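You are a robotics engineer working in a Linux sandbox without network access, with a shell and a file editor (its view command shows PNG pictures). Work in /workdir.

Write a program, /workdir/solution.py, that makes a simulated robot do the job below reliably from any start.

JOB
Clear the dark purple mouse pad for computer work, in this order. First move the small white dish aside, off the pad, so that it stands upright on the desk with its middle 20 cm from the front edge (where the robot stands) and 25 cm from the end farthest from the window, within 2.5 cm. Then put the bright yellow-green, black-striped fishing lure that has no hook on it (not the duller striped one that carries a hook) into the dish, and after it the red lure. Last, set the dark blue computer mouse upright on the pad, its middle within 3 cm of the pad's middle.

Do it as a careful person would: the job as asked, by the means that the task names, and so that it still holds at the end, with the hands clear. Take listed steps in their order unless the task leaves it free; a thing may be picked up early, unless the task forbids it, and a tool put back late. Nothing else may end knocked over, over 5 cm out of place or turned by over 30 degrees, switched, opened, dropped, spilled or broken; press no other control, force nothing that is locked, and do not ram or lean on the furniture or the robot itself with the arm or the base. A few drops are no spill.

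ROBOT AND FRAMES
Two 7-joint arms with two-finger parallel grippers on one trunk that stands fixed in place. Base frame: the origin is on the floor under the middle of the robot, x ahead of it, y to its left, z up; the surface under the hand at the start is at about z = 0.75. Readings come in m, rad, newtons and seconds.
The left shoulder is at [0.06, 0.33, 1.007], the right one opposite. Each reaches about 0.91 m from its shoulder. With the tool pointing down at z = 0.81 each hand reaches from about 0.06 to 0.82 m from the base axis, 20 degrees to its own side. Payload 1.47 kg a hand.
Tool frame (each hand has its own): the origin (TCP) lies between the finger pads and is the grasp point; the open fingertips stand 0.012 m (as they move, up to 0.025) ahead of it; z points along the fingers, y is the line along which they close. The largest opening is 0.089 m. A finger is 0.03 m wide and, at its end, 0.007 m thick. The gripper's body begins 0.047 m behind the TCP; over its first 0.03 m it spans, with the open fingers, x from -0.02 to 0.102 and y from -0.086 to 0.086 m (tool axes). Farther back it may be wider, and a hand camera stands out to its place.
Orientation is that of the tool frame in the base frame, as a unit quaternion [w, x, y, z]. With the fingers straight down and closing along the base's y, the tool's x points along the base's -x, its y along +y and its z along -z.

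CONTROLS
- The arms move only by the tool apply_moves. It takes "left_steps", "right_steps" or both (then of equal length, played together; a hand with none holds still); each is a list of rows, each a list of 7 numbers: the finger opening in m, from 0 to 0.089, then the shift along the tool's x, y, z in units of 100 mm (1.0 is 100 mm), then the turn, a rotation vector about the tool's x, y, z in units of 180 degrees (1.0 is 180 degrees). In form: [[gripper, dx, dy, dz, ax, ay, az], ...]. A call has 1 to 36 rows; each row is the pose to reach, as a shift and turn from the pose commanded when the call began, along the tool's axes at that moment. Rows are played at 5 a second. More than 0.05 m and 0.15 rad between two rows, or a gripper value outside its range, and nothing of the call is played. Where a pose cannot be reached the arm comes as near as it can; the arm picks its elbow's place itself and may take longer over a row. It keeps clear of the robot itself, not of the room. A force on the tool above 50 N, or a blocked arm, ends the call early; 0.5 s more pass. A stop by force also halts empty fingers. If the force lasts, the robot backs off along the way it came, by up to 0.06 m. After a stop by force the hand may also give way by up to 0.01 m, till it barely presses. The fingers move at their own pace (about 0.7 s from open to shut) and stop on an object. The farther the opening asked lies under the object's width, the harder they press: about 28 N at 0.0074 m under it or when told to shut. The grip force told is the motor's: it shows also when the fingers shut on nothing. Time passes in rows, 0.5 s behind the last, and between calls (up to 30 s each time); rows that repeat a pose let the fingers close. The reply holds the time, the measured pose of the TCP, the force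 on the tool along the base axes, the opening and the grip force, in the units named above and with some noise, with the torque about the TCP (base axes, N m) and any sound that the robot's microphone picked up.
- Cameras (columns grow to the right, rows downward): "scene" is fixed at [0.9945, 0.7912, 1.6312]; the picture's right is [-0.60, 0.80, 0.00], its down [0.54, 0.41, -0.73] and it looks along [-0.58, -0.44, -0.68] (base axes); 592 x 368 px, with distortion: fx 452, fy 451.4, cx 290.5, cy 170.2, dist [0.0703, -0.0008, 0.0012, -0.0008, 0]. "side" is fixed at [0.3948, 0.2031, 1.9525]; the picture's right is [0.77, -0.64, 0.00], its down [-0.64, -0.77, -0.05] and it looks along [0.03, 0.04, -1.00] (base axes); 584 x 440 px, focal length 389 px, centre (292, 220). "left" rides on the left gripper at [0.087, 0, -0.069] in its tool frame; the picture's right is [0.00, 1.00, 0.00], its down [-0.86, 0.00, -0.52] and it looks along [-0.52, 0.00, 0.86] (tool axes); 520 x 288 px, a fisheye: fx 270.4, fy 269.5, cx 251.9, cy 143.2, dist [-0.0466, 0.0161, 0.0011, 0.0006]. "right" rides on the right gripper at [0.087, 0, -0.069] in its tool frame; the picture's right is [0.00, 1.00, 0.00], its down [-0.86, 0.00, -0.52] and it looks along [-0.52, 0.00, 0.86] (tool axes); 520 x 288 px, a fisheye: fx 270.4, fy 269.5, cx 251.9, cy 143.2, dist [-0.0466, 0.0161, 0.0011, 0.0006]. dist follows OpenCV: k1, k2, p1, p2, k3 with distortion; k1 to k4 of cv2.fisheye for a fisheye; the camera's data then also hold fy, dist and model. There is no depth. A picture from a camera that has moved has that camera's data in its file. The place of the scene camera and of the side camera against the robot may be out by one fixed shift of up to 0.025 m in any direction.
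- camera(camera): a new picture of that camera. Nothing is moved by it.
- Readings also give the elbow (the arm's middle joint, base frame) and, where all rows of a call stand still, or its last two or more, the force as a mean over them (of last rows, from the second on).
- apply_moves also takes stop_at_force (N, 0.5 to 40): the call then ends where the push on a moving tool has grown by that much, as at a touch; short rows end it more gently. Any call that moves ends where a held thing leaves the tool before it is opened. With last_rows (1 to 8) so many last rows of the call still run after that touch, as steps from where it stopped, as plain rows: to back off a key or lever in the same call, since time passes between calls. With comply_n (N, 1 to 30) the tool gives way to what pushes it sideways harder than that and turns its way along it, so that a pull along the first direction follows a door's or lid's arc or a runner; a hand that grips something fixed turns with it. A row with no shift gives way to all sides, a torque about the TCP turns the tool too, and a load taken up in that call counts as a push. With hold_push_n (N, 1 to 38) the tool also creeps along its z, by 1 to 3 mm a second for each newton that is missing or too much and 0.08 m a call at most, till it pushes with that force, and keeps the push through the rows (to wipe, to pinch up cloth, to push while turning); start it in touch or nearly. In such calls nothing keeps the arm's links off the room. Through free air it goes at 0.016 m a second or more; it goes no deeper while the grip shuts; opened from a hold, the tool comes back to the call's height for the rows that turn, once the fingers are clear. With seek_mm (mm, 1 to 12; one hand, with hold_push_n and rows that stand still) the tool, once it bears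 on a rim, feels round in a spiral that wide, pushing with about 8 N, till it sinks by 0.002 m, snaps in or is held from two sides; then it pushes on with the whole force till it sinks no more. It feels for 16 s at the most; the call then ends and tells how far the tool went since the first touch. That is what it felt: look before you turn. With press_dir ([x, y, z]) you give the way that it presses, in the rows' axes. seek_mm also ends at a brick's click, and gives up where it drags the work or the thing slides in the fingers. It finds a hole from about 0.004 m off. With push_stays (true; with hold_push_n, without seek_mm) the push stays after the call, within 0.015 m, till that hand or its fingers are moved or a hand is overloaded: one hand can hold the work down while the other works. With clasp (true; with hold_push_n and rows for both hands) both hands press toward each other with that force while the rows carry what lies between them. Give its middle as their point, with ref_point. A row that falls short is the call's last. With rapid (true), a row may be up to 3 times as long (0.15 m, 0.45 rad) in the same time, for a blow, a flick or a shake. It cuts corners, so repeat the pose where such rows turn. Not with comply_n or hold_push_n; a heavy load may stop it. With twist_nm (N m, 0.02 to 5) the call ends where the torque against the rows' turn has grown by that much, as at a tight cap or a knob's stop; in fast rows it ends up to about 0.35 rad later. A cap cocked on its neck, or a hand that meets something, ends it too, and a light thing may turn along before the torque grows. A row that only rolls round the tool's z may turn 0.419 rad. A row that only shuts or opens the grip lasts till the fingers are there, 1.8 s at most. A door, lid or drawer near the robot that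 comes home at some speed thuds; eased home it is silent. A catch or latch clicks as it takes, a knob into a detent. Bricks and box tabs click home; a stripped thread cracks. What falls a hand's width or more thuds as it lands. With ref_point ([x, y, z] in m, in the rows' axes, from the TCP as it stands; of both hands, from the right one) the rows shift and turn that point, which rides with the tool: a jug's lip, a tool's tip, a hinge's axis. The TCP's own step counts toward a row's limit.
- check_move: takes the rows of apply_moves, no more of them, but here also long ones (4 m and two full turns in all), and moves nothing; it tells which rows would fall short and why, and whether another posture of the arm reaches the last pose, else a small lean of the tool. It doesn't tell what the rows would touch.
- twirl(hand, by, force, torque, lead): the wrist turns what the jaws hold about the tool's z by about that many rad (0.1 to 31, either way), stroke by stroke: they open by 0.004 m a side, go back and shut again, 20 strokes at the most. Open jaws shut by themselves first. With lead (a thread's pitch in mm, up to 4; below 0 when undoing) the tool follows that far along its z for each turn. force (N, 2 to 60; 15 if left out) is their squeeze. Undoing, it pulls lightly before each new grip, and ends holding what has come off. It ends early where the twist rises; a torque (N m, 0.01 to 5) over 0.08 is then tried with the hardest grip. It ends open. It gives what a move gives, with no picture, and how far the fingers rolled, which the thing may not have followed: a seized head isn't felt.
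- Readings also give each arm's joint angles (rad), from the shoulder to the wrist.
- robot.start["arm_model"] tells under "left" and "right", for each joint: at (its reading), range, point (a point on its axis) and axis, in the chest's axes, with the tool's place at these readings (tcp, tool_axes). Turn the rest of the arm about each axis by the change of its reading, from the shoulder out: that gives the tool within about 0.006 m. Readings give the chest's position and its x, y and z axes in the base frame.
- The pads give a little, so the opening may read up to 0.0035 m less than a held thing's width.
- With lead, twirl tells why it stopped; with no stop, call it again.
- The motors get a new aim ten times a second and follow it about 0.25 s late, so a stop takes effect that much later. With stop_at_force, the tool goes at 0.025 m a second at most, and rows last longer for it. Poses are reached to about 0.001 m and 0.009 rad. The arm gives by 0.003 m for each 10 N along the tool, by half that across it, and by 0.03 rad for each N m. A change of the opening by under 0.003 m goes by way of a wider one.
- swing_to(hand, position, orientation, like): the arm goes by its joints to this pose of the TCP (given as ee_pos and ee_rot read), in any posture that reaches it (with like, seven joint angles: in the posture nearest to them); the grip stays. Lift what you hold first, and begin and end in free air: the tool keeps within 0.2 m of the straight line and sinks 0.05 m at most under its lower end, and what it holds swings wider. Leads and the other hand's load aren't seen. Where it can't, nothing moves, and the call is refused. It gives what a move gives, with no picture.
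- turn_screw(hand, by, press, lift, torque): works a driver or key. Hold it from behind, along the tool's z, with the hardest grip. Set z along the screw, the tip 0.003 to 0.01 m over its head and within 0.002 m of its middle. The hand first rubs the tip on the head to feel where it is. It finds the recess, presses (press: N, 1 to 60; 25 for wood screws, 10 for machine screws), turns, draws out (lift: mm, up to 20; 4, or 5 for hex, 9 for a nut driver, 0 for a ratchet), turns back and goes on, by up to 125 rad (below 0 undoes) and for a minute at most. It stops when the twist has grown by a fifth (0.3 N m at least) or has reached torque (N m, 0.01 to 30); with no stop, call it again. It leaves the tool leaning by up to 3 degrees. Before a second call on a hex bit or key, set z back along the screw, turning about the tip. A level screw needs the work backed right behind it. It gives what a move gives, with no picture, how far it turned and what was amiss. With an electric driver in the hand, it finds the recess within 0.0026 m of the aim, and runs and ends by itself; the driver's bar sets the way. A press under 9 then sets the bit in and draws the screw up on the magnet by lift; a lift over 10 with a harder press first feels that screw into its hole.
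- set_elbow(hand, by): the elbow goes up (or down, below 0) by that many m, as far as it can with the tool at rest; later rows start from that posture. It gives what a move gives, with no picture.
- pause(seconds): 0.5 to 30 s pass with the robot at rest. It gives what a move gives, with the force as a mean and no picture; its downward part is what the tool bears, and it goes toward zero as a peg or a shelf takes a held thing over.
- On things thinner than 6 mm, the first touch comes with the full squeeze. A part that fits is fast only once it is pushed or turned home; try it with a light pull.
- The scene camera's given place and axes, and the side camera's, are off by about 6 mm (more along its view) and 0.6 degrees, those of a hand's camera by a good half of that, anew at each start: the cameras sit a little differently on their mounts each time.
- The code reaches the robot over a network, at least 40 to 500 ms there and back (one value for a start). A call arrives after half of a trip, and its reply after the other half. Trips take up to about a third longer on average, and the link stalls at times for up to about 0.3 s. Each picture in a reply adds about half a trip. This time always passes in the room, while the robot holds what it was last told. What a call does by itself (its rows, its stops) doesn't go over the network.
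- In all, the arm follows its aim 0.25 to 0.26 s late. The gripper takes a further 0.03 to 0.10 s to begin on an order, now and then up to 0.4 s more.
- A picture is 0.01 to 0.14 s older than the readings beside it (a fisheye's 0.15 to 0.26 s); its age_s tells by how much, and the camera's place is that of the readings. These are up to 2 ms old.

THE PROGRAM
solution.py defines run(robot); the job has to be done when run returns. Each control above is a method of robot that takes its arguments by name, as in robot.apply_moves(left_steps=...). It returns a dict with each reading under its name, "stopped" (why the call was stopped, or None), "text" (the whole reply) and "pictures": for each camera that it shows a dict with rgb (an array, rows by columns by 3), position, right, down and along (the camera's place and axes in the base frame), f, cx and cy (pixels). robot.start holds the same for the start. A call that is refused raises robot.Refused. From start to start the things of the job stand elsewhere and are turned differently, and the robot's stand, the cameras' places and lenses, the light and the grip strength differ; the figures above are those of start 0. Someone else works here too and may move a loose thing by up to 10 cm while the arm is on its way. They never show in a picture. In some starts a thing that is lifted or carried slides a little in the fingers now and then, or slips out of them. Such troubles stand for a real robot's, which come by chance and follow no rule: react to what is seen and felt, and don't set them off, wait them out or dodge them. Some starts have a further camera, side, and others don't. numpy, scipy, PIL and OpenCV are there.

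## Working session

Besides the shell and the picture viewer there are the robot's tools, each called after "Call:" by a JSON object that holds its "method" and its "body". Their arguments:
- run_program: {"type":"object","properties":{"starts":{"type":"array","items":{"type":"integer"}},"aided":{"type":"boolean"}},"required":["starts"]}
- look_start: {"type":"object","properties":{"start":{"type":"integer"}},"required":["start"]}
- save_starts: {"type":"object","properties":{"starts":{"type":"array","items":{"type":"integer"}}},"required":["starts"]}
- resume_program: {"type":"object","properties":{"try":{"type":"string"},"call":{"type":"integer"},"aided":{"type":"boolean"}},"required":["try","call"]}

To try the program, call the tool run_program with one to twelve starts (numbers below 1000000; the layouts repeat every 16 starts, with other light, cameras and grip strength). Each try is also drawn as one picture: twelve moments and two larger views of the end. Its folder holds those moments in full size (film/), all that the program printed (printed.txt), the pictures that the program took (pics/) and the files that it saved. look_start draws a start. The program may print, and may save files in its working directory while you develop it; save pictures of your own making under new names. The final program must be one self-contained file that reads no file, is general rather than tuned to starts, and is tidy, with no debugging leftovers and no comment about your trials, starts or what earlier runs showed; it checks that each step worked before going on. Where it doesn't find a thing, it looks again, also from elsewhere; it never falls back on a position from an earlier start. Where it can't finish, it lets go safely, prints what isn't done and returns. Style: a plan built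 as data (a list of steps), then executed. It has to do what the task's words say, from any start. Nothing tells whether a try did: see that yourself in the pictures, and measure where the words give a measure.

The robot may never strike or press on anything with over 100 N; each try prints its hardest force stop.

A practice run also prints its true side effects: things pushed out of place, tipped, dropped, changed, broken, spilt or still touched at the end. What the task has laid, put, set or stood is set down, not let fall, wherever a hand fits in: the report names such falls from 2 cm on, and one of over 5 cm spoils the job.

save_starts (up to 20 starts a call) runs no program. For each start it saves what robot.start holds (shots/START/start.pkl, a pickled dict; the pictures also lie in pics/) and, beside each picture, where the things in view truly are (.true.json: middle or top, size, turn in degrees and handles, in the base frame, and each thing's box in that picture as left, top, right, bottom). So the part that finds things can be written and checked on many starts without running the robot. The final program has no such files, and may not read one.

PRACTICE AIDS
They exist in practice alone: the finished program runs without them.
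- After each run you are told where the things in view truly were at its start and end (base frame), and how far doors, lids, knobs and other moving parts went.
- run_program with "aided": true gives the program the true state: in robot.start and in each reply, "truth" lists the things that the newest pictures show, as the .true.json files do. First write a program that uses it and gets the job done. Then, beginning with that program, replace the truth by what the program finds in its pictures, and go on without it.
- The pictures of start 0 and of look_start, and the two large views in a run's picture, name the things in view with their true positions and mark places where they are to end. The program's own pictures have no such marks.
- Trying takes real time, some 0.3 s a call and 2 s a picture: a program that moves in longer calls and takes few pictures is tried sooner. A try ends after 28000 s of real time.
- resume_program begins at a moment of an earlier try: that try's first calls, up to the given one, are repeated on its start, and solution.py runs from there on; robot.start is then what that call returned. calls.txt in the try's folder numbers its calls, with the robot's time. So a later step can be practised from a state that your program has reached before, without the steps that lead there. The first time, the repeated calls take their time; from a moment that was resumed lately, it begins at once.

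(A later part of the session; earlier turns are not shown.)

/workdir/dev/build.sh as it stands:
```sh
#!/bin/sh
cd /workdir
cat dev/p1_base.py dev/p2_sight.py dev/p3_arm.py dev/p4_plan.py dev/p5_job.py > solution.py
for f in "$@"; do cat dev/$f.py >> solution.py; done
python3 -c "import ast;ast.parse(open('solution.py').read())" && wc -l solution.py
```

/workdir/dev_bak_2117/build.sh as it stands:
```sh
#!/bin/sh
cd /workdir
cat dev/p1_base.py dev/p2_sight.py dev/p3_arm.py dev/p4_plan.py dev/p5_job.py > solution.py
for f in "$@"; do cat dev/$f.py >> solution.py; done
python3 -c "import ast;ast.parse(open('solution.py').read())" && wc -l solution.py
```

```bash
cd /workdir && cat runs/021_start51/printed.txt | head -60; echo ------; cat runs/021_start50/printed.txt | head -40; echo; sed -n 1,400p runs/021_start51/log.txt | cut -c1-200 | sed -n 50,130p
```

```text
Trying anew: the dish has been moved.
Trying anew: the yellow-green lure is no longer seen as it lay.
dish -> place on the desk: done
yellow-green lure -> dish: done
red lure -> dish: done
mouse -> pad: done
------
Trying anew: the jaws did not close on the dish.
dish -> place on the desk: done
yellow-green lure -> dish: done
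red lure -> dish: done
mouse -> pad: done

  spot place on the desk [0.392 -0.048] h -0 sc 1.28 err 8
  spot dish [0.442 -0.112] h 0 sc 1.55 err 6
is_done dish False
  spot dish [0.442 -0.114] h 0 sc 1.55 err 5
  spot yellow-green lure [0.302 0.069] h 37 sc 1.46 err 5
  spot yellow-green lure [0.302 0.067] h 37 sc 1.47 err 5
PUSH call 99 yellow-green lure ('left', '[0.316 0.017 0.777 -1.309 0.000 0.000]', '[0.294 0.097 0.777 -1.309 0.000 0.000]', 'strain 0.0 0.1')
  low yellow-green lure pic 24 None
  spot place on the desk [0.392 -0.047] h 0 sc 1.28 err 9
  spot dish [0.442 -0.112] h 0 sc 1.55 err 6
is_done dish False
  spot dish [0.442 -0.114] h 0 sc 1.55 err 5
PLAN call 110 dish place on the desk ('right', '[0.458 -0.175 0.781 0.262 0.873 0.000]', '[0.446 -0.158 0.822 0.262 0.873 0.000]', '[0.408 -0.108 0.781 0.262 0.873 0.000]', 'strain 0.0 0.0')
  low dish pic 27 sc 1.34 err 10
  took w 0.0130 dz 0.0000 [0.445 -0.114 0.763] yaw -73.0 tilt 3 [-0.2  0.4  0.2  2.2  0.9  1.  -1. ]
  carried w 0.0130 [0.445 -0.115 0.803] yaw -73.0 tilt 4 [-0.2  0.3  0.2  2.3  0.9  1.1 -0.9]
  carried w 0.0130 [0.394 -0.048 0.803] yaw -73.0 tilt 4 [-0.1  0.2  0.3  2.4  1.1  1.  -0.9]
  set down dz -0.0001 [0.395 -0.048 0.762] yaw -73.0 tilt 0
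  let go [0.395 -0.048 0.762] yaw -73.0 tilt 0
  spot place on the desk [0.392 -0.048] h -0 sc 1.28 err 8
  spot dish [0.391 -0.044] h 0 sc 1.55 err 6
is_done dish True
  spot dish [0.391 -0.047] h 0 sc 1.55 err 5
  spot yellow-green lure [0.302 0.070] h 37 sc 1.39 err 5
is_done yellow-green lure False
  spot yellow-green lure [0.303 0.067] h 36 sc 1.45 err 5
PLAN call 129 yellow-green lure dish ('right', '[0.303 0.067 0.773 0.635 0.000 0.000]', '[0.363 -0.013 0.813 0.748 0.000 0.000]', '[0.383 -0.040 0.789 0.785 0.000 0.000]', 'strain 0.0 0.0')
  low yellow-green lure pic 31 sc 1.49 err 4
  took w 0.0231 dz 0.0020 [0.305 0.072 0.756] yaw -141.0 tilt 1 [ 0.2  0.5  0.9  2.2 -0.6  0.7  0.8]
  carried w 0.0227 [0.305 0.071 0.798] yaw -139.0 tilt 14 [ 0.1  0.4  1.   2.2 -0.5  0.7  0.7]
  carried w 0.0227 [0.385 -0.038 0.796] yaw -131.0 tilt 14 [-0.3  0.3  1.1  2.4 -0.4  0.7  0.2]
  spot dish [0.392 -0.047] h 0 sc 1.18 err 4
  set down dz 0.0004 [0.385 -0.034 0.770] yaw -134.0 tilt 71
  let go [0.385 -0.034 0.770] yaw -134.0 tilt 71
  spot place on the desk [0.391 -0.048] h -0 sc 1.28 err 9
  spot dish [0.391 -0.043] h 0 sc 1.55 err 6
is_done dish True
  spot dish [0.391 -0.047] h 0 sc 1.55 err 5
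  spot yellow-green lure [0.380 -0.036] h 45 sc 1.00 err 5
is_done yellow-green lure True
  spot dish [0.391 -0.046] h 0 sc 1.55 err 5
  spot red lure [0.532 -0.126] h -165 sc 1.31 err 10
is_done red lure False
  spot red lure [0.532 -0.124] h -166 sc 1.29 err 10
PLAN call 152 red lure dish ('right', '[0.532 -0.124 0.773 0.238 0.000 0.000]', '[0.467 -0.091 0.813 0.512 0.000 0.000]', '[0.402 -0.058 0.789 0.786 0.000 0.000]', 'strain 0.0 0.0')
  low red lure pic 37 sc 1.30 err 10
  took w 0.0308 dz 0.0025 [0.540 -0.121 0.756] yaw 14.0 tilt 0 [-0.2  0.5  0.6  2.  -0.4  0.7  0.5]
  carried w 0.0308 [0.540 -0.121 0.796] yaw 14.0 tilt 0 [-0.2  0.4  0.6  2.  -0.4  0.8  0.4]
  carried w 0.0308 [0.446 -0.070 0.793] yaw 44.0 tilt 0 [-0.2  0.3  0.8  2.3 -0.3  0.7  0.1]
  let go [0.479 -0.110 0.755] yaw 37.0 tilt 176
SHORT dropped [0.479 -0.110 0.755] yaw 37.0 tilt 176 [0.395 -0.048 0.762] yaw -73.0 tilt 0
  spot place on the desk [0.392 -0.047] h 0 sc 1.28 err 9
  spot dish [0.391 -0.043] h 0 sc 1.55 err 6
is_done dish True
  spot dish [0.391 -0.047] h 0 sc 1.55 err 4
  spot yellow-green lure [0.380 -0.035] h 45 sc 1.00 err 5
is_done yellow-green lure True
  spot dish [0.391 -0.047] h 0 sc 1.55 err 5
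  spot red lure [0.472 -0.115] h -142 sc 1.29 err 8
is_done red lure False
  spot red lure [0.472 -0.113] h -144 sc 1.31 err 8
PLAN call 174 red lure dish ('right', '[0.472 -0.113 0.773 0.635 0.000 0.000]', '[0.419 -0.071 0.813 0.751 0.000 0.000]', '[0.402 -0.058 0.789 0.789 0.000 0.000]', 'strain 0.0 0.0')
  low red lure pic 42 sc 1.30 err 7
  took w 0.0302 dz 0.0025 [0.479 -0.109 0.755] yaw 35.0 tilt 177 [-0.2  0.4  0.6  2.2 -0.4  0.6  0.2]
  carried w 0.0302 [0.479 -0.109 0.795] yaw 35.0 tilt 177 [-0.2  0.3  0.7  2.2 -0.3  0.7  0.1]
  carried w 0.0302 [0.406 -0.053 0.793] yaw 44.0 tilt 177 [-0.1  0.2  0.8  2.4 -0.3  0.7  0.1]
  spot dish none pic 43 [0.395 -0.048]
  set down dz 0.0046 [0.407 -0.054 0.764] yaw 42.0 tilt 177
  let go [0.407 -0.054 0.764] yaw 42.0 tilt 177
  spot place on the desk [0.393 -0.048] h -0 sc 1.28 err 8
  spot dish [0.391 -0.044] h 0 sc 1.55 err 6
is_done dish True
  spot dish [0.390 -0.047] h 0 sc 1.55 err 5
  spot yellow-green lure [0.379 -0.033] h 45 sc 1.00 err 4
is_done yellow-green lure True
  spot dish [0.391 -0.047] h 0 sc 1.55 err 5
  spot red lure [0.401 -0.058] h -138 sc 1.00 err 7
is_done red lure True
  spot pad [0.703 0.156] h 90 sc 1.28 err 7
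  spot mouse none pic 47 [0.420 0.300]
is_done mouse False
```

```bash
cd /workdir && dev/build.sh && sed -n 1,420p solution.py
```

```text
948 solution.py
"""Clear the mouse pad: dish aside, both lures into the dish, the mouse onto the pad.

Lengths are in metres and angles in radians, in the robot's base frame.  A hand pose is the
array (x, y, z, yaw, roll, pitch): yaw is the heading of the hand's camera side, roll leans
the fingers along their closing line, and pitch leans them toward the camera side.
"""
from collections import namedtuple
from contextlib import suppress
from itertools import product

import cv2
import numpy as np
from scipy import ndimage
from scipy.spatial.transform import Rotation

DISH, LIME_LURE, RED_LURE, MOUSE = "dish", "yellow-green lure", "red lure", "mouse"
PAD, PLACE = "pad", "place on the desk"

# A step is done once the thing is seen within `aim` of its goal, and stays so within `limit`.
Step = namedtuple("Step", "thing goal aim limit")
PLAN = [
    Step(DISH, PLACE, aim=0.011, limit=0.021),
    Step(LIME_LURE, DISH, aim=0.036, limit=0.042),
    Step(RED_LURE, DISH, aim=0.036, limit=0.042),
    Step(MOUSE, PAD, aim=0.018, limit=0.024),
]
MOST_ATTEMPTS = 16

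# The jaws come on at `opening`, read within `held` on the thing, and let go by `slack`.
Thing = namedtuple("Thing", "length width opening held slack")
THINGS = {
    DISH: Thing(0.110, 0.110, opening=0.026, held=(0.005, 0.020), slack=0.009),
    LIME_LURE: Thing(0.090, 0.024, opening=0.044, held=(0.008, 0.036), slack=0.008),
    RED_LURE: Thing(0.065, 0.031, opening=0.050, held=(0.008, 0.042), slack=0.008),
    MOUSE: Thing(0.087, 0.063, opening=0.089, held=(0.052, 0.075), slack=0.022),
}
LURES = (LIME_LURE, RED_LURE)

DESK_Z = 0.75
FROM_FRONT, FROM_END = 0.20, 0.25
DISH_RADIUS, DISH_HEIGHT = 0.055, 0.024
PAD_SIDES, PAD_HEIGHT = (0.19, 0.23), 0.003
WORK_MIDDLE, WORK_SPAN = np.array([0.52, 0.05]), np.array([0.40, 0.62])
FULL_OPENING = 0.089


class Setback(Exception):
    """An action did not work out, and the step has to begin anew."""


# ---------------------------------------------------------------- geometry

def wrap(angle, period=2 * np.pi):
    return (angle + period / 2) % period - period / 2


def unit(angle):
    return np.stack([np.cos(angle), np.sin(angle)], -1)


def bearing(vector):
    return np.arctan2(vector[1], vector[0])


def distance(a, b):
    return float(np.linalg.norm(np.subtract(a[:2], b[:2])))


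def pose(xy, z, yaw, roll=0.0, pitch=0.0):
    return np.array([xy[0], xy[1], z, yaw, roll, pitch], float)


def axes(p):
    """The tool's axes at a pose, as the columns of a matrix."""
    return Rotation.from_euler("ZXY", [p[3], np.pi + p[4], p[5]]).as_matrix()


def raised(p, height):
    return p + [0, 0, height, 0, 0, 0]


def backed(p, length):
    """The pose drawn back along the fingers."""
    return p - np.r_[axes(p)[:, 2] * length, 0, 0, 0]


def tip_lead(opening):
    """How far the fingertips stand ahead of the TCP: they swing forward as they shut."""
    return np.sqrt(0.055 ** 2 - (opening / 2 - 0.009) ** 2) - 0.030


def tips_at(xy, lowest, opening, yaw, roll=0.0, pitch=0.0):
    """The pose with the fingertips either side of xy and their lowest corner at a height."""
    p = pose(xy, lowest, yaw, roll, pitch)
    corner = np.abs(axes(p)[2, :2]) @ [0.015, opening / 2 + 0.007]
    return backed(raised(p, corner), tip_lead(opening))


def finger_parts(opening):
    """The corners of each finger and of each knuckle, in the tool's frame."""
    finger = [(0.016, 0.009, tip_lead(opening) + 0.001), (0.016, 0.018, -0.010)]
    knuckle = [(0.018, 0.022, -0.008), (0.020, 0.045, -0.045)]
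    return np.array([[(x, side * (opening / 2 + y), z)
                      for half, thick, z in part for x in (-half, half) for y in (0, thick)]
                     for side, part in product((-1, 1), (finger, knuckle))])


# ---------------------------------------------------------------- seeing

Sighting = namedtuple("Sighting", "xy heading score")
Shape = namedtuple("Shape", "xy heading length width")
LIKELY, SURE = 0.6, 1.0
MOUSE_AREA = 0.0060


class View:
    """A picture with its camera; in a hand's picture the fingers are masked out."""

    def __init__(self, picture, hand=None, opening=FULL_OPENING):
        self.picture = picture
        self.clear = np.ones(picture["rgb"].shape[:2], np.uint8)
        if hand is None:
            return
        for corners in finger_parts(opening):
            outline = cv2.convexHull(np.int32(self.pixels(hand[:3] + corners @ axes(hand).T)))
            cv2.fillConvexPoly(self.clear, outline, 0)
        self.clear = cv2.erode(self.clear, np.ones((11, 11), np.uint8))

    def pixels(self, points):
        cam = self.picture
        rays = np.asarray(points, float) - cam["position"]
        x, y, z = rays @ cam["right"], rays @ cam["down"], rays @ cam["along"]
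        r = np.maximum(np.hypot(x, y), 1e-9)
        k = cam.get("dist", np.zeros(4))
        if cam.get("model") == "fisheye":
            t = np.arctan2(r, z)
            gain = t * np.polyval([k[3], k[2], k[1], k[0], 1], t * t) / r
        else:
            z = np.maximum(z, 1e-3)
            gain = np.polyval([k[1], k[0], 1], np.minimum((r / z) ** 2, 2)) / z
        return np.stack([cam["cx"] + cam["f"] * gain * x,
                         cam["cy"] + cam.get("fy", cam["f"]) * gain * y], -1)

    def sample(self, xy, z):
        """The colours at a 2-d array of places on a level, and which of them are in view."""
        uv = self.pixels(np.dstack([xy, np.full(xy.shape[:2], z)])).astype(np.float32)
        rgb = cv2.remap(self.picture["rgb"], uv, None, cv2.INTER_LINEAR, None, cv2.BORDER_REPLICATE)
        return rgb.astype(np.float32), cv2.remap(self.clear, uv, None, cv2.INTER_NEAREST) > 0

    def steepness(self, xy):
        """The sine of the angle under which the camera looks down on a place."""
        eye = self.picture["position"]
        height = eye[2] - DESK_Z
        return height / np.hypot(height, np.linalg.norm(xy - eye[:2], axis=-1))


class Patch:
    """Part of a view as seen from straight above, with colours that ignore brightness."""

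    def __init__(self, view, middle, span, z, cell=None):
        span = np.broadcast_to(span, 2)
        self.cell = cell or (0.001 if span.max() < 0.2 else 0.002)
        xs, ys = (np.arange(m - s, m + s, self.cell) for m, s in zip(middle, span))
        self.xy = np.dstack(np.meshgrid(xs, ys))
        rgb, self.seen = view.sample(self.xy, z)
        red, green, blue = cv2.split(cv2.GaussianBlur(rgb, (0, 0), 0.9) + 4)
        self.light = green
        self.red = np.log(red / green)
        self.yellow = np.log(green / blue)
        self.wood = (self.red > 0.17) & (self.red < 0.85) & (self.yellow > 0.3) & (self.yellow < 1.0)
        self.purple = (self.yellow < -0.12) & (self.red > -0.1) & (self.red < 0.4)
        self.vivid = self.yellow - 1.2 * np.maximum(self.red, -0.1)
        self.paint = {LIME_LURE: (self.vivid > 0.5) & (self.light > 22),
                      RED_LURE: (self.red - self.yellow > 0.45) & (self.red > 0.55)}

    def morph(self, mask, operation, size):
        n = int(size / self.cell) | 1
        disc = cv2.getStructuringElement(cv2.MORPH_ELLIPSE, (n, n))
        return cv2.morphologyEx(mask.astype(np.uint8), operation, disc) > 0

    def blobs(self, mask, bridge, least_area):
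        """The connected parts of a mask, once gaps up to `bridge` wide are closed."""
        labels, _ = ndimage.label(self.morph(mask & self.seen, cv2.MORPH_CLOSE, bridge))
        areas = np.bincount(labels.ravel()) * self.cell ** 2
        return [labels == i for i in np.flatnonzero(areas > least_area) if i]

    def hull(self, mask):
        filled = np.zeros(mask.shape, np.uint8)
        cv2.fillConvexPoly(filled, cv2.convexHull(cv2.findNonZero(mask.astype(np.uint8))), 1)
        return filled > 0

    def shape(self, mask):
        """A blob's centroid, long axis and size; the heading points to its thicker end."""
        points = self.xy[mask]
        middle = points.mean(0)
        frame = np.linalg.eigh(np.cov(points.T))[1][:, ::-1]
        low, high = np.percentile((points - middle) @ frame, [0.5, 99.5], axis=0)
        taper = -(low[0] + high[0]) / 2
        return Shape(middle, bearing(frame[:, 0] * np.copysign(1, taper)), *(high - low))

    def fringe(self, mask, width):
        return self.morph(mask, cv2.MORPH_DILATE, 2 * width) & ~mask

    def whole(self, mask):
        """Whether a blob lies in full view, not cut off by a finger or a border."""
        inner = mask[2:-2, 2:-2].sum() == mask.sum()
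        return inner and self.seen[self.fringe(mask, 0.002)].mean() > 0.93


def find_lime_lure(view, middle, span):
    """Lure-sized yellow-green blobs; the score tells the bright lure from the dull one."""
    patch = Patch(view, middle, span, DESK_Z + 0.008)
    for blob in patch.blobs(patch.paint[LIME_LURE], 0.009, 2e-4):
        shape = patch.shape(patch.hull(blob))
        if 0.04 < shape.length < 0.095 and 0.007 < shape.width < 0.032 and patch.whole(blob):
            vivid = np.sort(patch.vivid[blob])[-int(2e-4 / patch.cell ** 2)]
            yield Sighting(shape.xy + 0.003 * unit(shape.heading), shape.heading, vivid)


def find_red_lure(view, middle, span):
    """Lure-sized red blobs, scored by their size and by how freely they lie."""
    patch = Patch(view, middle, span, DESK_Z + 0.007)
    for blob in patch.blobs(patch.paint[RED_LURE], 0.009, 2e-4):
        body = patch.hull(blob)
        shape = patch.shape(body)
        if 0.035 < shape.length < 0.075 and 0.009 < shape.width < 0.032 and patch.whole(blob):
            around = patch.fringe(body, 0.015)
            free = (patch.wood | patch.purple | (patch.light > 70))[around].mean()
            score = 0.4 + free - 12 * abs(shape.length - 0.053) - 25 * abs(shape.width - 0.018)
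            yield Sighting(shape.xy, shape.heading, score + min(0.0, 3 * patch.yellow[blob].mean()))


def find_in_dish(view, lure, middle):
    """A lure in the dish, known by its colour alone, since it may be tilted or half hidden."""
    patch = Patch(view, middle, 0.10, DESK_Z + 0.016)
    for blob in sorted(patch.blobs(patch.paint[lure], 0.012, 1e-4), key=np.sum, reverse=True):
        shape = patch.shape(patch.hull(blob))
        if distance(shape.xy, middle) < DISH_RADIUS:
            yield Sighting(shape.xy, shape.heading, SURE)


def find_mouse(view, middle, span):
    """Mouse-sized dark blue blobs, together with their black flanks and highlights."""
    patch = Patch(view, middle, span, DESK_Z + 0.020)
    for blob in patch.blobs((patch.red < -0.15) & (patch.yellow < -0.12), 0.012, 1.2e-3):
        body = patch.hull(blob)
        flanks = patch.fringe(body, 0.030) & ~patch.wood & patch.seen
        outline = body | patch.morph(body | flanks, cv2.MORPH_OPEN, 0.035)
        if outline.sum() * patch.cell ** 2 < MOUSE_AREA:
            body = outline
        shape = patch.shape(body)
        if 0.06 < shape.length < 0.125 and 0.04 < shape.width < 0.09 and patch.whole(body):
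            dark = np.median(patch.light[blob]) < 90
            score = 0.8 + 0.6 * dark - 8 * abs(shape.length - 0.086) - 8 * abs(shape.width - 0.062)
            yield Sighting(shape.xy, shape.heading, score)


def fit_rim(view, guess, z):
    """Fit the dish's rim near a guess; returns its middle and the share of it that is seen."""
    spokes = unit(np.linspace(0, 2 * np.pi, 72, endpoint=False))
    middle = np.array(guess, float)
    for reach in (0.012, 0.006, 0.004):
        radii = DISH_RADIUS + np.arange(-reach, reach, 0.0005)
        rgb, seen = view.sample(middle + spokes[:, None] * radii[:, None], z)
        fall = -ndimage.gaussian_filter1d(np.log(rgb[..., 2] + 10), 2.0, axis=1, order=1)
        edge = radii[fall.argmax(1)] - DISH_RADIUS
        good = seen.all(1) & (fall.max(1) > 0.02)
        if good.sum() < 20:
            return middle, 0.0
        terms = np.c_[spokes, np.ones(len(spokes))]
        weight = good * 1.0
        for _ in range(8):
            fit = np.linalg.lstsq(terms * weight[:, None], edge * weight, rcond=None)[0]
            miss = np.abs(edge - terms @ fit)
            weight = good / np.hypot(1, (miss / 0.0012) ** 2)
        middle += fit[:2]
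    return middle, (good & (miss < 0.0015)).mean() * (abs(fit[2]) < 0.004)


def find_dish(view, middle, span):
    """Colourless bright discs of the dish's size, scored by how round their rim is."""
    z = DESK_Z + DISH_HEIGHT + 0.0015
    patch = Patch(view, middle, span, z, 0.002)
    white = patch.seen & (patch.light > 55) & (np.abs(patch.red) < 0.22) & (np.abs(patch.yellow) < 0.3)
    radius = np.hypot(*np.mgrid[-36:37, -36:37]) * patch.cell / DISH_RADIUS
    wall, outside = (radius > 0.6) & (radius < 0.95), (radius > 1.05) & (radius < 1.3)
    match = cv2.filter2D(np.float32(white), -1, wall / wall.sum() - outside / outside.sum())
    on_desk = cv2.filter2D(np.float32(patch.wood | patch.purple), -1, outside / outside.sum()) > 0.3
    peaks = (match == ndimage.maximum_filter(match, 41)) & (match > 0.35) & on_desk
    for guess in [middle, *patch.xy[peaks]]:
        centre, share = fit_rim(view, guess, z)
        disc = patch.seen & (np.linalg.norm(patch.xy - centre, axis=-1) < DISH_RADIUS)
        if share > 0.3:
            yield Sighting(centre, 0.0, 0.25 + share + 0.3 * (white[disc].sum() > 0.4 * disc.sum()))


def find_pad(view, middle, span):
    """Dark purple rectangles of the pad's size."""
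    patch = Patch(view, middle, span, DESK_Z + PAD_HEIGHT, 0.002)
    for blob in patch.blobs(patch.morph(patch.purple, cv2.MORPH_OPEN, 0.008), 0.012, 0.012):
        centre, sides, angle = cv2.minAreaRect(np.float32(patch.xy[blob]))
        misfit = np.abs(np.sort(sides) - PAD_SIDES).max()
        if misfit < 0.04:
            yield Sighting(np.array(centre), np.radians(angle), 1.4 - 20 * misfit)


def find_dish_place(view, middle, span):
    """The dish's place, measured from the desk's front edge and from its right end.

    The window is on the robot's left, so the right end is the one farthest from it.
    """
    patch = Patch(view, middle, span, DESK_Z, 0.002)
    wood = patch.morph(patch.wood & (patch.yellow > 0.38) & (patch.light > 25), cv2.MORPH_OPEN, 0.02)
    for desk in patch.blobs(wood, 0.01, 0.04):
        beyond = patch.seen & ~patch.morph(desk, cv2.MORPH_DILATE, 0.004)
        front = edge_line(patch.xy, desk, beyond)
        if front is None:
            continue
        desk = desk & (patch.xy @ front[0] - front[1] < 0.33)
        end = edge_line(patch.xy.swapaxes(0, 1), desk.T, beyond.T)
        if end is not None and abs(front[0] @ end[0]) < 0.06:
            place = np.linalg.solve([front[0], end[0]], [front[1] + FROM_FRONT, end[1] + FROM_END])
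            yield Sighting(place, bearing(front[0]), 0.4 + view.steepness(place - [0.1, 0.15]))


def edge_line(xy, desk, beyond):
    """The line where the desk begins along the rows of a patch: (inward normal, offset)."""
    first = desk.argmax(1)
    rows = np.flatnonzero((first > 4) & beyond[np.arange(len(first)), first - 4])
    if len(rows) < 60:
        return None
    points = xy[rows, first[rows]]
    dx, dy, x, y = cv2.fitLine(np.float32(points * 1000), cv2.DIST_WELSCH, 3, 0.01, 0.001).ravel()
    normal = np.array([dy, -dx], float)
    normal *= np.sign(normal @ (xy[0, 1] - xy[0, 0]))
    offset = normal @ [x / 1000, y / 1000]
    return (normal, offset) if (np.abs(points @ normal - offset) < 0.004).sum() >= 60 else None


FINDERS = {
    DISH: find_dish,
    LIME_LURE: find_lime_lure,
    RED_LURE: find_red_lure,
    MOUSE: find_mouse,
    PAD: find_pad,
    PLACE: find_dish_place,
}


def sightings(view, name, middle=WORK_MIDDLE, span=WORK_SPAN):
    """What a view shows of a thing round a place, the best first."""
    found = [s for s in FINDERS[name](view, middle, span) if s.score > LIKELY]
    return sorted(found, key=lambda s: -s.score)




# ---------------------------------------------------------------- moving

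SHOULDER = np.array([0.06, 0.33, 1.007])
CAMERA_PLACE, CAMERA_AIM = np.array([0.087, 0, -0.069]), np.array([-0.517, 0, 0.856])
REST_PLACE, REST_JOINTS = np.array([0.28, 0.60, 1.08]), [-0.89, -0.43, 0.0, 2.15, 0.0, 1.4, 0.0]
TRAVEL_Z, CLEAR_Z = DESK_Z + 0.12, DESK_Z + 0.17
HOVER, LIFT = 0.05, 0.04
AWKWARD, HOPELESS = 7.0, 30.0


class Arm:
    """One arm; `at` is the pose it was last told, from which the next rows are reckoned."""

    def __init__(self, robot, side):
        self.robot, self.side, self.reply = robot, side, robot.start
        self.mirror = np.array([1, 1 if side == "left" else -1, 1])
        self.shoulder, aside = SHOULDER * self.mirror, REST_PLACE * self.mirror
        self.rest = pose(aside, aside[2], self.azimuth(aside))
        self.opening = FULL_OPENING
        self.at = self.measured()

    @property
    def width(self):
        return self.reply[self.side + "_grip_width"]

    @property
    def resting(self):
        return self.at is self.rest

    def measured(self):
        w, x, y, z = self.reply[self.side + "_ee_rot"]
        yaw, roll, pitch = Rotation.from_quat([x, y, z, w]).as_euler("ZXY")
        if abs(pitch) > np.pi / 2:
            yaw, roll, pitch = yaw + np.pi, np.pi - roll, wrap(pitch + np.pi)
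        return self.unwound(np.r_[self.reply[self.side + "_ee_pos"], yaw, wrap(roll - np.pi), pitch])

    def azimuth(self, xy):
        return bearing(xy[:2] - self.shoulder[:2])

    def unwound(self, p):
        """The same pose, its yaw counted so that the last joint turns within its range."""
        return pose(p, p[2], self.azimuth(p) + wrap(p[3] - self.azimuth(p)), p[4], p[5])

    def strain(self, p):
        """How awkward a pose is: cramped, stretched, twisted, or in the other arm's way."""
        along = axes(p)[:, 2]
        inward = -np.r_[unit(self.azimuth(p)), 0]
        inward -= along * (inward @ along)
        wrist = p[:3] - 0.247 * along + 0.076 * inward / np.linalg.norm(inward)
        reach = np.linalg.norm(wrist - self.shoulder)
        twist = abs(wrap(p[3] - self.azimuth(p)))
        across, gap = -p[1] * self.mirror[1], distance(p, self.shoulder * [1, -1, 1])
        excess = np.maximum(0, [(0.24 - reach) / 0.06, (reach - 0.59) / 0.03, (twist - 2.0) / 0.3,
                                (across - 0.30) / 0.06, (0.215 - gap) / 0.02])
        return excess @ excess + 0.2 * twist ** 2 + (0 if 0.145 < reach < 0.635 else HOPELESS)

    def viewpoint(self, xy, height):
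        """An easy pose from which the camera looks nearly straight down on a place."""
        def aimed(pitch):
            p = pose(xy, DESK_Z, self.azimuth(xy), 0.0, pitch)
            ray = axes(p) @ CAMERA_AIM
            return p + np.r_[ray * height / ray[2] - axes(p) @ CAMERA_PLACE, 0, 0, 0]
        return min(map(aimed, np.arange(0, 1, 0.1)), key=lambda p: self.strain(p) + 3 * (p[5] - 0.45) ** 2)
```

```bash
cd /workdir && sed -n 420,950p solution.py
```

```text
        return min(map(aimed, np.arange(0, 1, 0.1)), key=lambda p: self.strain(p) + 3 * (p[5] - 0.45) ** 2)

    def divide(self, path, step, turn):
        poses = []
        for a, b in zip([self.at, *path], path):
            count = max(np.linalg.norm((b - a)[:3]) / step, np.abs(b - a)[3:].sum() / turn)
            poses += list(np.linspace(a, b, int(count) + 2)[1:])
        return poses

    def rows(self, poses):
        inverse = axes(self.at).T
        return {self.side + "_steps": [
            np.r_[self.opening, inverse @ (p - self.at)[:3] * 10,
                  Rotation.from_matrix(inverse @ axes(p)).as_rotvec() / np.pi].tolist() for p in poses]}

    def can_work(self, path):
        """Whether the hand can come down to a path on the desk, follow it, and rise again."""
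        away = backed(path[-1], HOVER)
        path = [*self.way_to(backed(path[0], HOVER)), *path, away, raised(away, CLEAR_Z - away[2])]
        rows = self.rows(self.divide(path, 0.1, 0.5))
        try:
            return "short" not in self.robot.check_move(**rows)["text"]
        except self.robot.Refused:
            return False

    def move(self, *path, step=0.04, turn=0.13, touch=None, rest=1):
        """Follow a path, stopping at a push of `touch` newtons; tells whether the hand arrived."""
        poses = self.divide(path, step, turn) + [path[-1]] * rest
        guard = {"stop_at_force": touch} if touch else {}
        for first in range(0, len(poses), 36):
            part = poses[first:first + 36]
            self.reply = self.robot.apply_moves(**self.rows(part), **guard)
            stopped, now = self.reply["stopped"], self.measured()
            told = np.array(self.divide(part, 0.0005, 0.005) if stopped else part[-1:])
            miss = np.linalg.norm(wrap(told - now) * [1, 1, 1, 0.1, 0.1, 0.1], axis=1)
            if stopped and "as much as was asked" not in stopped:
                self.at = now
                raise Setback(stopped)
            astray = miss.min() > 0.012 or "out of reach" in self.reply["text"]
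            self.at = now if astray else told[miss.argmin()]
            if stopped or astray:
                return False
        return True

    def way_to(self, p):
        """A path to a pose that swings round the shoulder, above everything on the desk."""
        ends = [(distance(q, self.shoulder), self.azimuth(q), max(q[2], TRAVEL_Z), *q[3:]) for q in (self.at, p)]
        arc = np.linspace(*ends, 2 + int(abs(ends[1][1] - ends[0][1]) / 0.35))
        return [pose(self.shoulder[:2] + radius * unit(angle), *rest) for radius, angle, *rest in arc] + [p]

    def grip(self, opening):
        self.opening = opening
        self.move(self.at, rest=3)
        return self.width

    def look(self):
        picture = self.robot.camera(camera=self.side)["pictures"][self.side]
        return View(picture, self.measured(), self.width)

    def retire(self):
        """Take the empty hand up and aside, into the arm's easiest posture."""
        if self.resting:
            return
        clear = self.at.copy()
        clear[:3] = np.maximum(clear[:3] * self.mirror, [0, -0.12, CLEAR_Z]) * self.mirror
        if (clear != self.at).any():
            with suppress(Setback):
                self.move(*self.way_to(clear))
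        x, y, z, w = Rotation.from_matrix(axes(self.rest)).as_quat().tolist()
        try:
            self.reply = self.robot.swing_to(hand=self.side, position=self.rest[:3].tolist(),
                                             orientation=[w, x, y, z], like=REST_JOINTS)
            self.at = self.measured() if self.reply["stopped"] else self.rest
        except self.robot.Refused:
            self.move(*self.way_to(self.rest))


# ---------------------------------------------------------------- choosing grasps and ways

Transfer = namedtuple("Transfer", "arm grasp via release")
Push = namedtuple("Push", "arm first last")
HEADINGS = np.linspace(-np.pi, np.pi, 24, endpoint=False)
PUSH_LENGTH, PUSH_OPENING = 0.07, 0.016


class DeskMap:
    """Which parts of the desk are bare, kept up to date from the hands' pictures."""
    CELL = 0.004

    def __init__(self):
        self.xy, self.bare = None, False

    def update(self, view):
        patch = Patch(view, WORK_MIDDLE, WORK_SPAN, DESK_Z + 0.01, self.CELL)
        bare = patch.wood | patch.morph(patch.purple, cv2.MORPH_OPEN, 0.03)
        fresh = patch.seen & (view.steepness(patch.xy) > 0.7)
        self.xy = patch.xy
        self.bare = np.where(fresh, patch.morph(bare, cv2.MORPH_CLOSE, 0.012), self.bare)

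    def footprint(self, name, seen, margin=0.0):
        thing, offsets = THINGS[name], self.xy - seen.xy
        along = np.maximum(0, np.abs(offsets @ unit(seen.heading)) - (thing.length - thing.width) / 2)
        return np.hypot(along, offsets @ unit(seen.heading + np.pi / 2)) < thing.width / 2 + margin

    def room(self, known, ignored, overhang=False):
        """A function that gives the distance of places from all but the ignored things.

        What lies before the desk's front edge counts as room only where an overhang is allowed.
        """
        depth = FROM_FRONT + (self.xy - known[PLACE].xy) @ unit(known[PLACE].heading)
        bare = np.where(depth < 0.015, overhang, self.bare)
        for name in ignored:
            bare |= self.footprint(name, known[name], 0.3 * THINGS[name].width + 0.006)
        for name in known.keys() & THINGS.keys() - set(ignored):
            bare &= ~self.footprint(name, known[name])
        gaps = (ndimage.distance_transform_edt(bare) - ndimage.distance_transform_edt(~bare)) * self.CELL
        return lambda xy: ndimage.map_coordinates(
            gaps.T, (xy - self.xy[0, 0]).T / self.CELL, order=1, mode="nearest")


def hand_points(opening):
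    """Points on the outside of the hand, in the tool's frame."""
    body = list(product((-0.035, 0.10), (-0.05, 0.0, 0.05), (-0.06, -0.10)))
    return np.vstack([*finger_parts(opening), body])


def load_points(name, seen, grasp):
    """Points round a thing's underside, in the frame of the tool that grasps it."""
    thing, ring = THINGS[name], unit(HEADINGS[::2]) / 2
    frame = np.array([thing.length * unit(seen.heading), thing.width * unit(seen.heading + np.pi / 2)])
    return (np.c_[seen.xy + ring @ frame, np.full(len(ring), DESK_Z)] - grasp[:3]) @ axes(grasp)


def crowding(room, p, points):
    """How near the low ones of some points of the tool come to other things at a pose."""
    points = p[:3] + points @ axes(p).T
    nearness = 1 - room(points[points[:, 2] < DESK_Z + LIFT + 0.008, :2]) / 0.02
    return np.sum(np.maximum(0, nearness) ** 2) / 2


def staleness(p, misses):
    """The price of trying again where tries have failed, the more so in the same way."""
    return sum(1.5 + 2 * (np.abs(wrap(p - miss)).max() < 0.02) for miss in misses)


def cheapest(options):
    """The few best of some options that each begin with their price, without the price."""
    return [option[1:] for option in sorted(options, key=lambda o: o[0])[:12] if option[0] < HOPELESS]


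def grasps(name, seen, surface):
    """The ways to take hold of a thing, each with a price for its leans and offsets."""
    opening = THINGS[name].opening
    if name == DISH:
        # The fingers lie along the dish's sloping wall, so that it stays level when pinched.
        for heading, side in product(HEADINGS, (-1, 1)):
            yield 0.0, pose(seen.xy - 0.0635 * unit(heading), surface + 0.0315,
                            heading - side * np.pi / 2, side * np.radians(50))
    elif name == MOUSE:
        for flip, pitch in product((0, np.pi), np.arange(0, 0.8, 0.15)):
            yield 2 * pitch ** 2, tips_at(seen.xy, surface + 0.006, THINGS[name].width,
                                          seen.heading + flip, 0.0, pitch)
    else:
        # A lure is so flat that both fingertips have to be right down on the desk.
        for pitch, flip, shift in product((0, -0.1, 0.1, 0.2), (0, np.pi), (0, -0.012, 0.012)):
            yaw = seen.heading + flip
            xy = seen.xy + (shift + 0.04 * pitch) * unit(yaw)
            yield 20 * abs(pitch) + 100 * abs(shift), tips_at(xy, surface, opening, yaw, 0.0, pitch)


def pushes(name, seen, surface):
    """The ways to slide a thing a little: a price, the hand's first and last pose, the new place."""
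    thing = THINGS[name]
    for heading, quarter, pitch in product(HEADINGS, range(4), (0, -0.2, 0.2, -0.4, 0.4)):
        lengthwise = (thing.length - thing.width) / 2 * abs(np.cos(heading - seen.heading))
        behind = seen.xy - (thing.width / 2 + lengthwise + 0.028 + 0.03 * abs(pitch)) * unit(heading)
        first, last = (tips_at(behind + way * unit(heading), surface + 0.002, PUSH_OPENING,
                               heading + quarter * np.pi / 2, 0.0, pitch) for way in (0, PUSH_LENGTH + 0.013))
        yield 3 * abs(pitch) + 60 * lengthwise, first, last, seen.xy + PUSH_LENGTH * unit(heading)


def spots_in_dish(dish, neighbour):
    """Where a lure may be laid in the dish: off its middle, and alongside the other lure."""
    if neighbour is None:
        return [Sighting(dish.xy + 0.010 * unit(h + np.pi / 2), h, SURE) for h in HEADINGS]
    across = unit(neighbour.heading + np.pi / 2)
    offset = (neighbour.xy - dish.xy) @ across
    xy = dish.xy - across * np.copysign(np.clip(0.031 - abs(offset), 0.010, 0.024), offset)
    return [Sighting(xy, neighbour.heading + flip, SURE) for flip in (0, np.pi)]


def following(p, old, new):
    """A hand's pose once the thing that it holds has gone from one sighting to another."""
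    turn, lever = new.heading - old.heading, p[:2] - old.xy
    xy = new.xy + np.linalg.norm(lever) * unit(bearing(lever) + turn)
    return pose(xy, p[2], p[3] + turn, p[4], p[5])


def best_via(arm, room, start, end, points):
    """The pose to pass on a carry, so that the way is short, easy and over bare desk."""
    across = np.r_[unit(bearing(end - start) + np.pi / 2), 0, 0, 0, 0]

    def cost(via):
        way = np.r_[np.linspace(start, via, 10), np.linspace(via, end, 10)]
        bother = np.mean([arm.strain(p) + crowding(room, p, points) for p in way])
        return (distance(start, via) + distance(via, end)) * (5 + bother)
    detours = product((0.25, 0.5, 0.75), np.linspace(-0.18, 0.18, 13))
    return min((start + share * (end - start) + out * across for share, out in detours), key=cost)


# ---------------------------------------------------------------- the job

LOOKOUTS = {"left": 0.28, "right": -0.18}
LOOKOUT_SHIFTS = [(0.0, 0.0), (0.05, 0.10), (-0.04, -0.08)]
LOOK_SPAN = 0.19
BED_IN_DISH = 0.016


class Job:
    """Carries out steps with two arms, from what their cameras show."""

    def __init__(self, robot):
        self.robot = robot
        self.arms = [Arm(robot, side) for side in LOOKOUTS]
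        self.desk = DeskMap()
        self.known = {}
        self.passed = set()
        self.misses = []
        self.drift = {}

    # Finding things.

    def engage(self, arm):
        """Give one arm the desk; the other keeps out of its way."""
        for other in self.arms:
            if other is not arm:
                other.retire()

    def look_from(self, arm, p):
        self.engage(arm)
        arm.opening = FULL_OPENING
        arm.move(*arm.way_to(p), rest=2)
        view = arm.look()
        self.desk.update(view)
        return view

    def look_at(self, name, xy):
        if name == PLACE:
            return self.look_from(self.arms[1], pose(xy + [0.02, -0.08], 1.08, 0.0, 0.0, 0.05))
        views = [(arm, arm.viewpoint(xy, 0.30 if name == PAD else 0.24)) for arm in self.arms]
        return self.look_from(*min(views, key=lambda v: v[0].strain(v[1]) + 0.7 * v[0].resting))

    def survey(self, shift):
        """Pictures of the near and the far half of the desk, taken with each hand."""
        self.engage(None)
        return [self.look_from(arm, pose(np.add((x, LOOKOUTS[arm.side]), shift), 1.08, 0.0, 0.0, pitch))
                for arm in self.arms for x, pitch in ((0.42, 0.05), (0.52, 0.70))]

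    def candidates(self, name, views):
        return sorted((s for view in views for s in sightings(view, name)), key=lambda s: -s.score)

    def overview(self):
        """The likeliest place of each thing that a first survey shows."""
        views = self.survey(LOOKOUT_SHIFTS[0])
        return {name: seen for name in FINDERS for seen in self.candidates(name, views)[:1]}

    def guesses(self, name):
        """Places to look for a thing: where it last was, then what other cameras suggest."""
        if name in self.known:
            yield self.known[name].xy
        for shift in LOOKOUT_SHIFTS[1:]:
            views = self.survey(shift)
            self.engage(None)
            views += [View(self.robot.camera(camera=camera)["pictures"][camera])
                      for camera in ("scene", "side") if camera in self.robot.start["pictures"]]
            offered = []
            for seen in self.candidates(name, views):
                if len(offered) < 3 and all(distance(seen.xy, xy) > 0.06 for xy in offered):
                    offered.append(seen.xy)
                    yield seen.xy

    def sight(self, view, name, xy):
        """The best that a view shows of a thing round a place, or None."""
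        found = sightings(view, name) if name == PLACE else sightings(view, name, xy, LOOK_SPAN)
        if name in LURES:
            found = [*find_in_dish(view, name, self.known[DISH].xy), *found]
        return found[0] if found else None

    def spot(self, view, name, xy):
        """Note where a view shows a thing, if it does so beyond doubt."""
        seen = self.sight(view, name, xy)
        if seen is None or seen.score < SURE:
            return False
        self.known[name] = seen
        return True

    def locate(self, name):
        """Find a thing from close above; returns the view that shows it."""
        for xy in self.guesses(name):
            for _ in range(3):
                view = self.look_at(name, xy)
                if not self.spot(view, name, xy):
                    break
                if distance(self.known[name].xy, xy) < 0.04:
                    return view
                xy = self.known[name].xy
        raise LookupError(f"the {name} was not found")

    def is_near(self, name, other, reach):
        return {name, other} <= self.known.keys() and distance(self.known[name].xy, self.known[other].xy) < reach

    def is_done(self, step):
        """Look whether a step's thing is at its goal; a near miss is noted, to aim against it."""
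        view = self.locate(step.goal)
        if not self.spot(view, step.thing, self.known[step.goal].xy) and self.is_near(*step[:2], 0.1):
            self.locate(step.thing)
        done = self.is_near(step.thing, step.goal, step.limit if step in self.passed else step.aim)
        self.passed = self.passed | {step} if done else self.passed - {step}
        if not done and self.is_near(step.thing, step.goal, 0.03):
            self.drift[step.goal] = self.known[step.thing].xy - self.known[step.goal].xy
        return done

    # Planning.

    def surface(self, xy):
        on_pad = PAD in self.known and distance(xy, self.known[PAD].xy) < PAD_SIDES[0] / 2
        return DESK_Z + PAD_HEIGHT * on_pad

    def misses_at(self, xy):
        return [p for place, p in self.misses if distance(place, xy) < 0.012]

    def spots(self, name, goal):
        """The places and headings with which a thing may be set down at a goal."""
        if goal != DISH:
            xy = self.known[goal].xy - 0.5 * self.drift.get(goal, 0)
            return [Sighting(xy, heading, SURE) for heading in HEADINGS]
        others = [self.known[lure] for lure in LURES if lure != name and self.is_near(lure, DISH, DISH_RADIUS)]
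        return spots_in_dish(self.known[DISH], others[0] if others else None)

    def plan_transfer(self, name, goal, dearest):
        """The easiest transfer of a thing to a goal, by a grasp no dearer than given, or None."""
        seen, hand = self.known[name], hand_points(THINGS[name].opening)
        room = self.desk.room(self.known, [name], overhang=True)
        way_room = self.desk.room(self.known, [name, DISH, *LURES] if goal == DISH else [name])
        spots, floor, misses = self.spots(name, goal), self.surface(seen.xy), self.misses_at(seen.xy)
        rise = self.surface(spots[0].xy) - floor + BED_IN_DISH * (goal == DISH)
        options = []
        for arm in self.arms:
            holds = [(price + arm.strain(grasp) + crowding(room, grasp, hand) + staleness(grasp, misses),
                      arm.unwound(grasp)) for price, grasp in grasps(name, seen, floor)]
            holds = sorted((hold for hold in holds if hold[0] < dearest), key=lambda hold: hold[0])
            for price, grasp in holds[:16]:
                releases = [arm.unwound(raised(following(grasp, seen, spot), rise)) for spot in spots]
                prices = [arm.strain(p) + crowding(way_room, p, hand) + 0.2 * abs(p[3] - grasp[3]) for p in releases]
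                options.append((price + min(prices) + 0.3 * arm.resting, arm, grasp, releases[np.argmin(prices)]))
        for arm, grasp, release in cheapest(options):
            start, end = raised(grasp, LIFT), raised(release, LIFT - max(0, rise))
            via = best_via(arm, way_room, start, end, np.vstack([hand, load_points(name, seen, grasp)]))
            self.engage(arm)
            if arm.can_work([grasp, start, via, end, release]):
                return Transfer(arm, grasp, via, release)
        return None

    def plan_push(self, name):
        """The easiest push that takes a thing to where it is free and in easy reach, or None."""
        seen, hand = self.known[name], hand_points(PUSH_OPENING)
        room, desk_room = (self.desk.room(self.known, [name], overhang) for overhang in (True, False))
        goals = [(self.known[goal].xy, margin) for goal, margin in ((PLACE, 0.16), (PAD, 0.19)) if goal in self.known]
        options = []
        for price, first, last, xy in pushes(name, seen, self.surface(seen.xy)):
            price += 2 * min(arm.strain(pose(xy, DESK_Z + 0.025, arm.azimuth(xy))) for arm in self.arms)
            price += sum(100 * max(0, margin - distance(xy, place)) for place, margin in goals)
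            price += 200 * max(0, THINGS[name].length / 2 + 0.025 - desk_room(xy[None])[0])
            price += crowding(room, first, hand) + crowding(room, last, hand)
            price += staleness(first, self.misses_at(seen.xy))
            options += [(price + arm.strain(first) + arm.strain(last), arm, first, last) for arm in self.arms]
        for arm, first, last in cheapest(options):
            first = arm.unwound(first)
            last = pose(last, last[2], *first[3:])
            self.engage(arm)
            if arm.can_work([first, last]):
                return Push(arm, first, last)
        return None

    # Handling things.

    def approach(self, name, arm, p, opening):
        """Bring the hand over a pose and look whether the thing is still there; returns where it is."""
        seen, hover = self.known[name], backed(p, HOVER)
        arm.opening = opening
        if not (arm.move(*arm.way_to(raised(hover, 0.04))) and arm.move(hover, step=0.01, touch=6, rest=2)):
            raise Setback(f"the hand did not get over the {name}")
        now = self.sight(arm.look(), name, seen.xy)
        if now and distance(now.xy, seen.xy) < 0.022:
            turn = wrap(now.heading - seen.heading, np.pi)
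            if abs(turn) < 0.5:
                return now._replace(heading=seen.heading + turn) if now.score >= SURE else seen
        # After a miss at this very place, the second look from above outweighs this slanted one.
        if not self.misses_at(seen.xy):
            raise Setback(f"the {name} is no longer seen as it lay")
        return seen

    def descend(self, name, arm, p, depth=0.0):
        """Come down to a pose, or feel for the desk up to `depth` below it."""
        arm.move(backed(p, 0.03), raised(p, -depth), step=0.004, touch=3.5)
        if np.linalg.norm((arm.at - p)[:3]) > 0.006:
            raise Setback(f"the fingers met something on their way to the {name}")

    def take(self, name, arm, grasp):
        """Come down on a thing and shut the jaws on it."""
        thing = THINGS[name]
        now = self.approach(name, arm, grasp, thing.opening)
        if name in LURES:
            self.descend(name, arm, following(grasp, self.known[name], now), depth=0.004)
            arm.move(raised(arm.at, tip_lead(thing.width) - tip_lead(thing.opening) + 0.0003))
        else:
            self.descend(name, arm, grasp)
        if not thing.held[0] < arm.grip(0.0) < thing.held[1]:
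            arm.grip(thing.opening)
            raise Setback(f"the jaws did not close on the {name}")

    def carry(self, name, arm, *path, step):
        arrived = arm.move(*path, step=step, turn=0.08, rest=2)
        if arm.width < THINGS[name].held[0]:
            raise Setback(f"the {name} has slipped out of the fingers")
        if not arrived:
            raise Setback(f"the arm fell short with the {name}")

    def set_down(self, name, arm, expected, lowest):
        """Lower the held thing till it rests, and let go; an early touch is felt for again."""
        bottom = raised(arm.at, lowest - 0.008 - arm.at[2])
        try:
            arm.move(bottom, step=0.003, touch=2.5 if name in LURES else 3.5)
            if arm.at[2] > expected + 0.008:
                arm.move(bottom, step=0.003, touch=4)
        finally:
            arm.grip(min(arm.width + THINGS[name].slack, FULL_OPENING))

    def let_go(self, name, arm, grasp):
        """Leave a thing resting where the hand now is, and draw the fingers back from it."""
        seen = self.known[name]
        if arm.opening == 0 and arm.width > THINGS[name].held[0]:
            with suppress(Setback):
                self.set_down(name, arm, grasp[2], grasp[2] - PAD_HEIGHT)
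        if distance(arm.at, grasp) > 0.06:
            hands = [Sighting(p[:2], p[3], SURE) for p in (grasp, arm.at)]
            left_at = following(pose(seen.xy, DESK_Z, seen.heading), *hands)
            self.known[name] = Sighting(left_at[:2], left_at[3], LIKELY)
        arm.move(backed(arm.at, HOVER), step=0.012)

    def has_moved(self, arm, goal):
        before = self.known[goal].xy
        return goal != PLACE and self.spot(arm.look(), goal, before) and distance(self.known[goal].xy, before) > 0.02

    def transfer(self, name, goal, arm, grasp, via, release):
        """Take a thing, carry it low over the desk and set it down; if its goal has gone, put it back."""
        try:
            self.take(name, arm, grasp)
            start, end = raised(arm.at, LIFT), pose(release, via[2], *release[3:])
            self.carry(name, arm, start, step=0.012)
            self.carry(name, arm, via, end, step=0.025)
            if self.has_moved(arm, goal):
                self.carry(name, arm, via, start, step=0.025)
                raise Setback(f"the {goal} has been moved")
            self.set_down(name, arm, release[2], grasp[2] - PAD_HEIGHT)
        except Setback:
            self.misses.append((self.known[name].xy, grasp))
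            raise
        finally:
            self.let_go(name, arm, grasp)

    def push(self, name, arm, first, last):
        """Slide a thing over the desk with the fingertips."""
        try:
            self.approach(name, arm, first, PUSH_OPENING)
            self.descend(name, arm, first)
            arm.move(last, step=0.005, touch=6)
        finally:
            self.misses.append((self.known[name].xy, first))
            arm.move(backed(arm.at, HOVER), step=0.012)

    def obstacle(self, view):
        """The loose thing, if any, that lies on the dish's place."""
        inside = {lure: seen for lure in LURES for seen in find_in_dish(view, lure, self.known[DISH].xy)}
        self.known.update(inside)
        return next((name for name in (MOUSE, *LURES) if name not in inside
                     and self.is_near(name, PLACE, DISH_RADIUS + THINGS[name].length / 2)), None)

    def carry_out(self, step):
        """Take a step's thing to its goal; what is in the way or hard to grasp is first pushed free."""
        name, view = step.thing, self.locate(step.thing)
        obstacle = step.goal == PLACE and self.obstacle(view)
        if obstacle:
            self.locate(obstacle)
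            transfer, push = None, self.plan_push(obstacle)
        else:
            transfer = self.plan_transfer(name, step.goal, HOPELESS if name == DISH else AWKWARD)
            push = None if transfer or name == DISH else self.plan_push(name)
        if push:
            return self.push(obstacle or name, *push)
        transfer = transfer or self.plan_transfer(name, step.goal, HOPELESS)
        if not transfer:
            raise Setback(f"no hand can get at the {name}")
        return self.transfer(name, step.goal, *transfer)

    def execute(self, steps):
        """Work on the first step that is not done, until a look at each shows them all done."""
        for attempts_left in range(MOST_ATTEMPTS, -1, -1):
            try:
                self.known = self.known or self.overview()
                self.engage(None)
                step = next((step for step in steps if not self.is_done(step)), None)
                if step is None or not attempts_left:
                    return
                self.carry_out(step)
            except Setback as setback:
                print(f"Trying anew: {setback}.")


def run(robot):
    job = Job(robot)
    try:
        job.execute(PLAN)
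    except (LookupError, robot.Refused) as reason:
        print(f"Giving up: {reason}.")
    with suppress(Setback, robot.Refused):
        job.engage(None)
    for step in PLAN:
        print(f"{step.thing} -> {step.goal}: {'done' if step in job.passed else 'NOT DONE'}")
```

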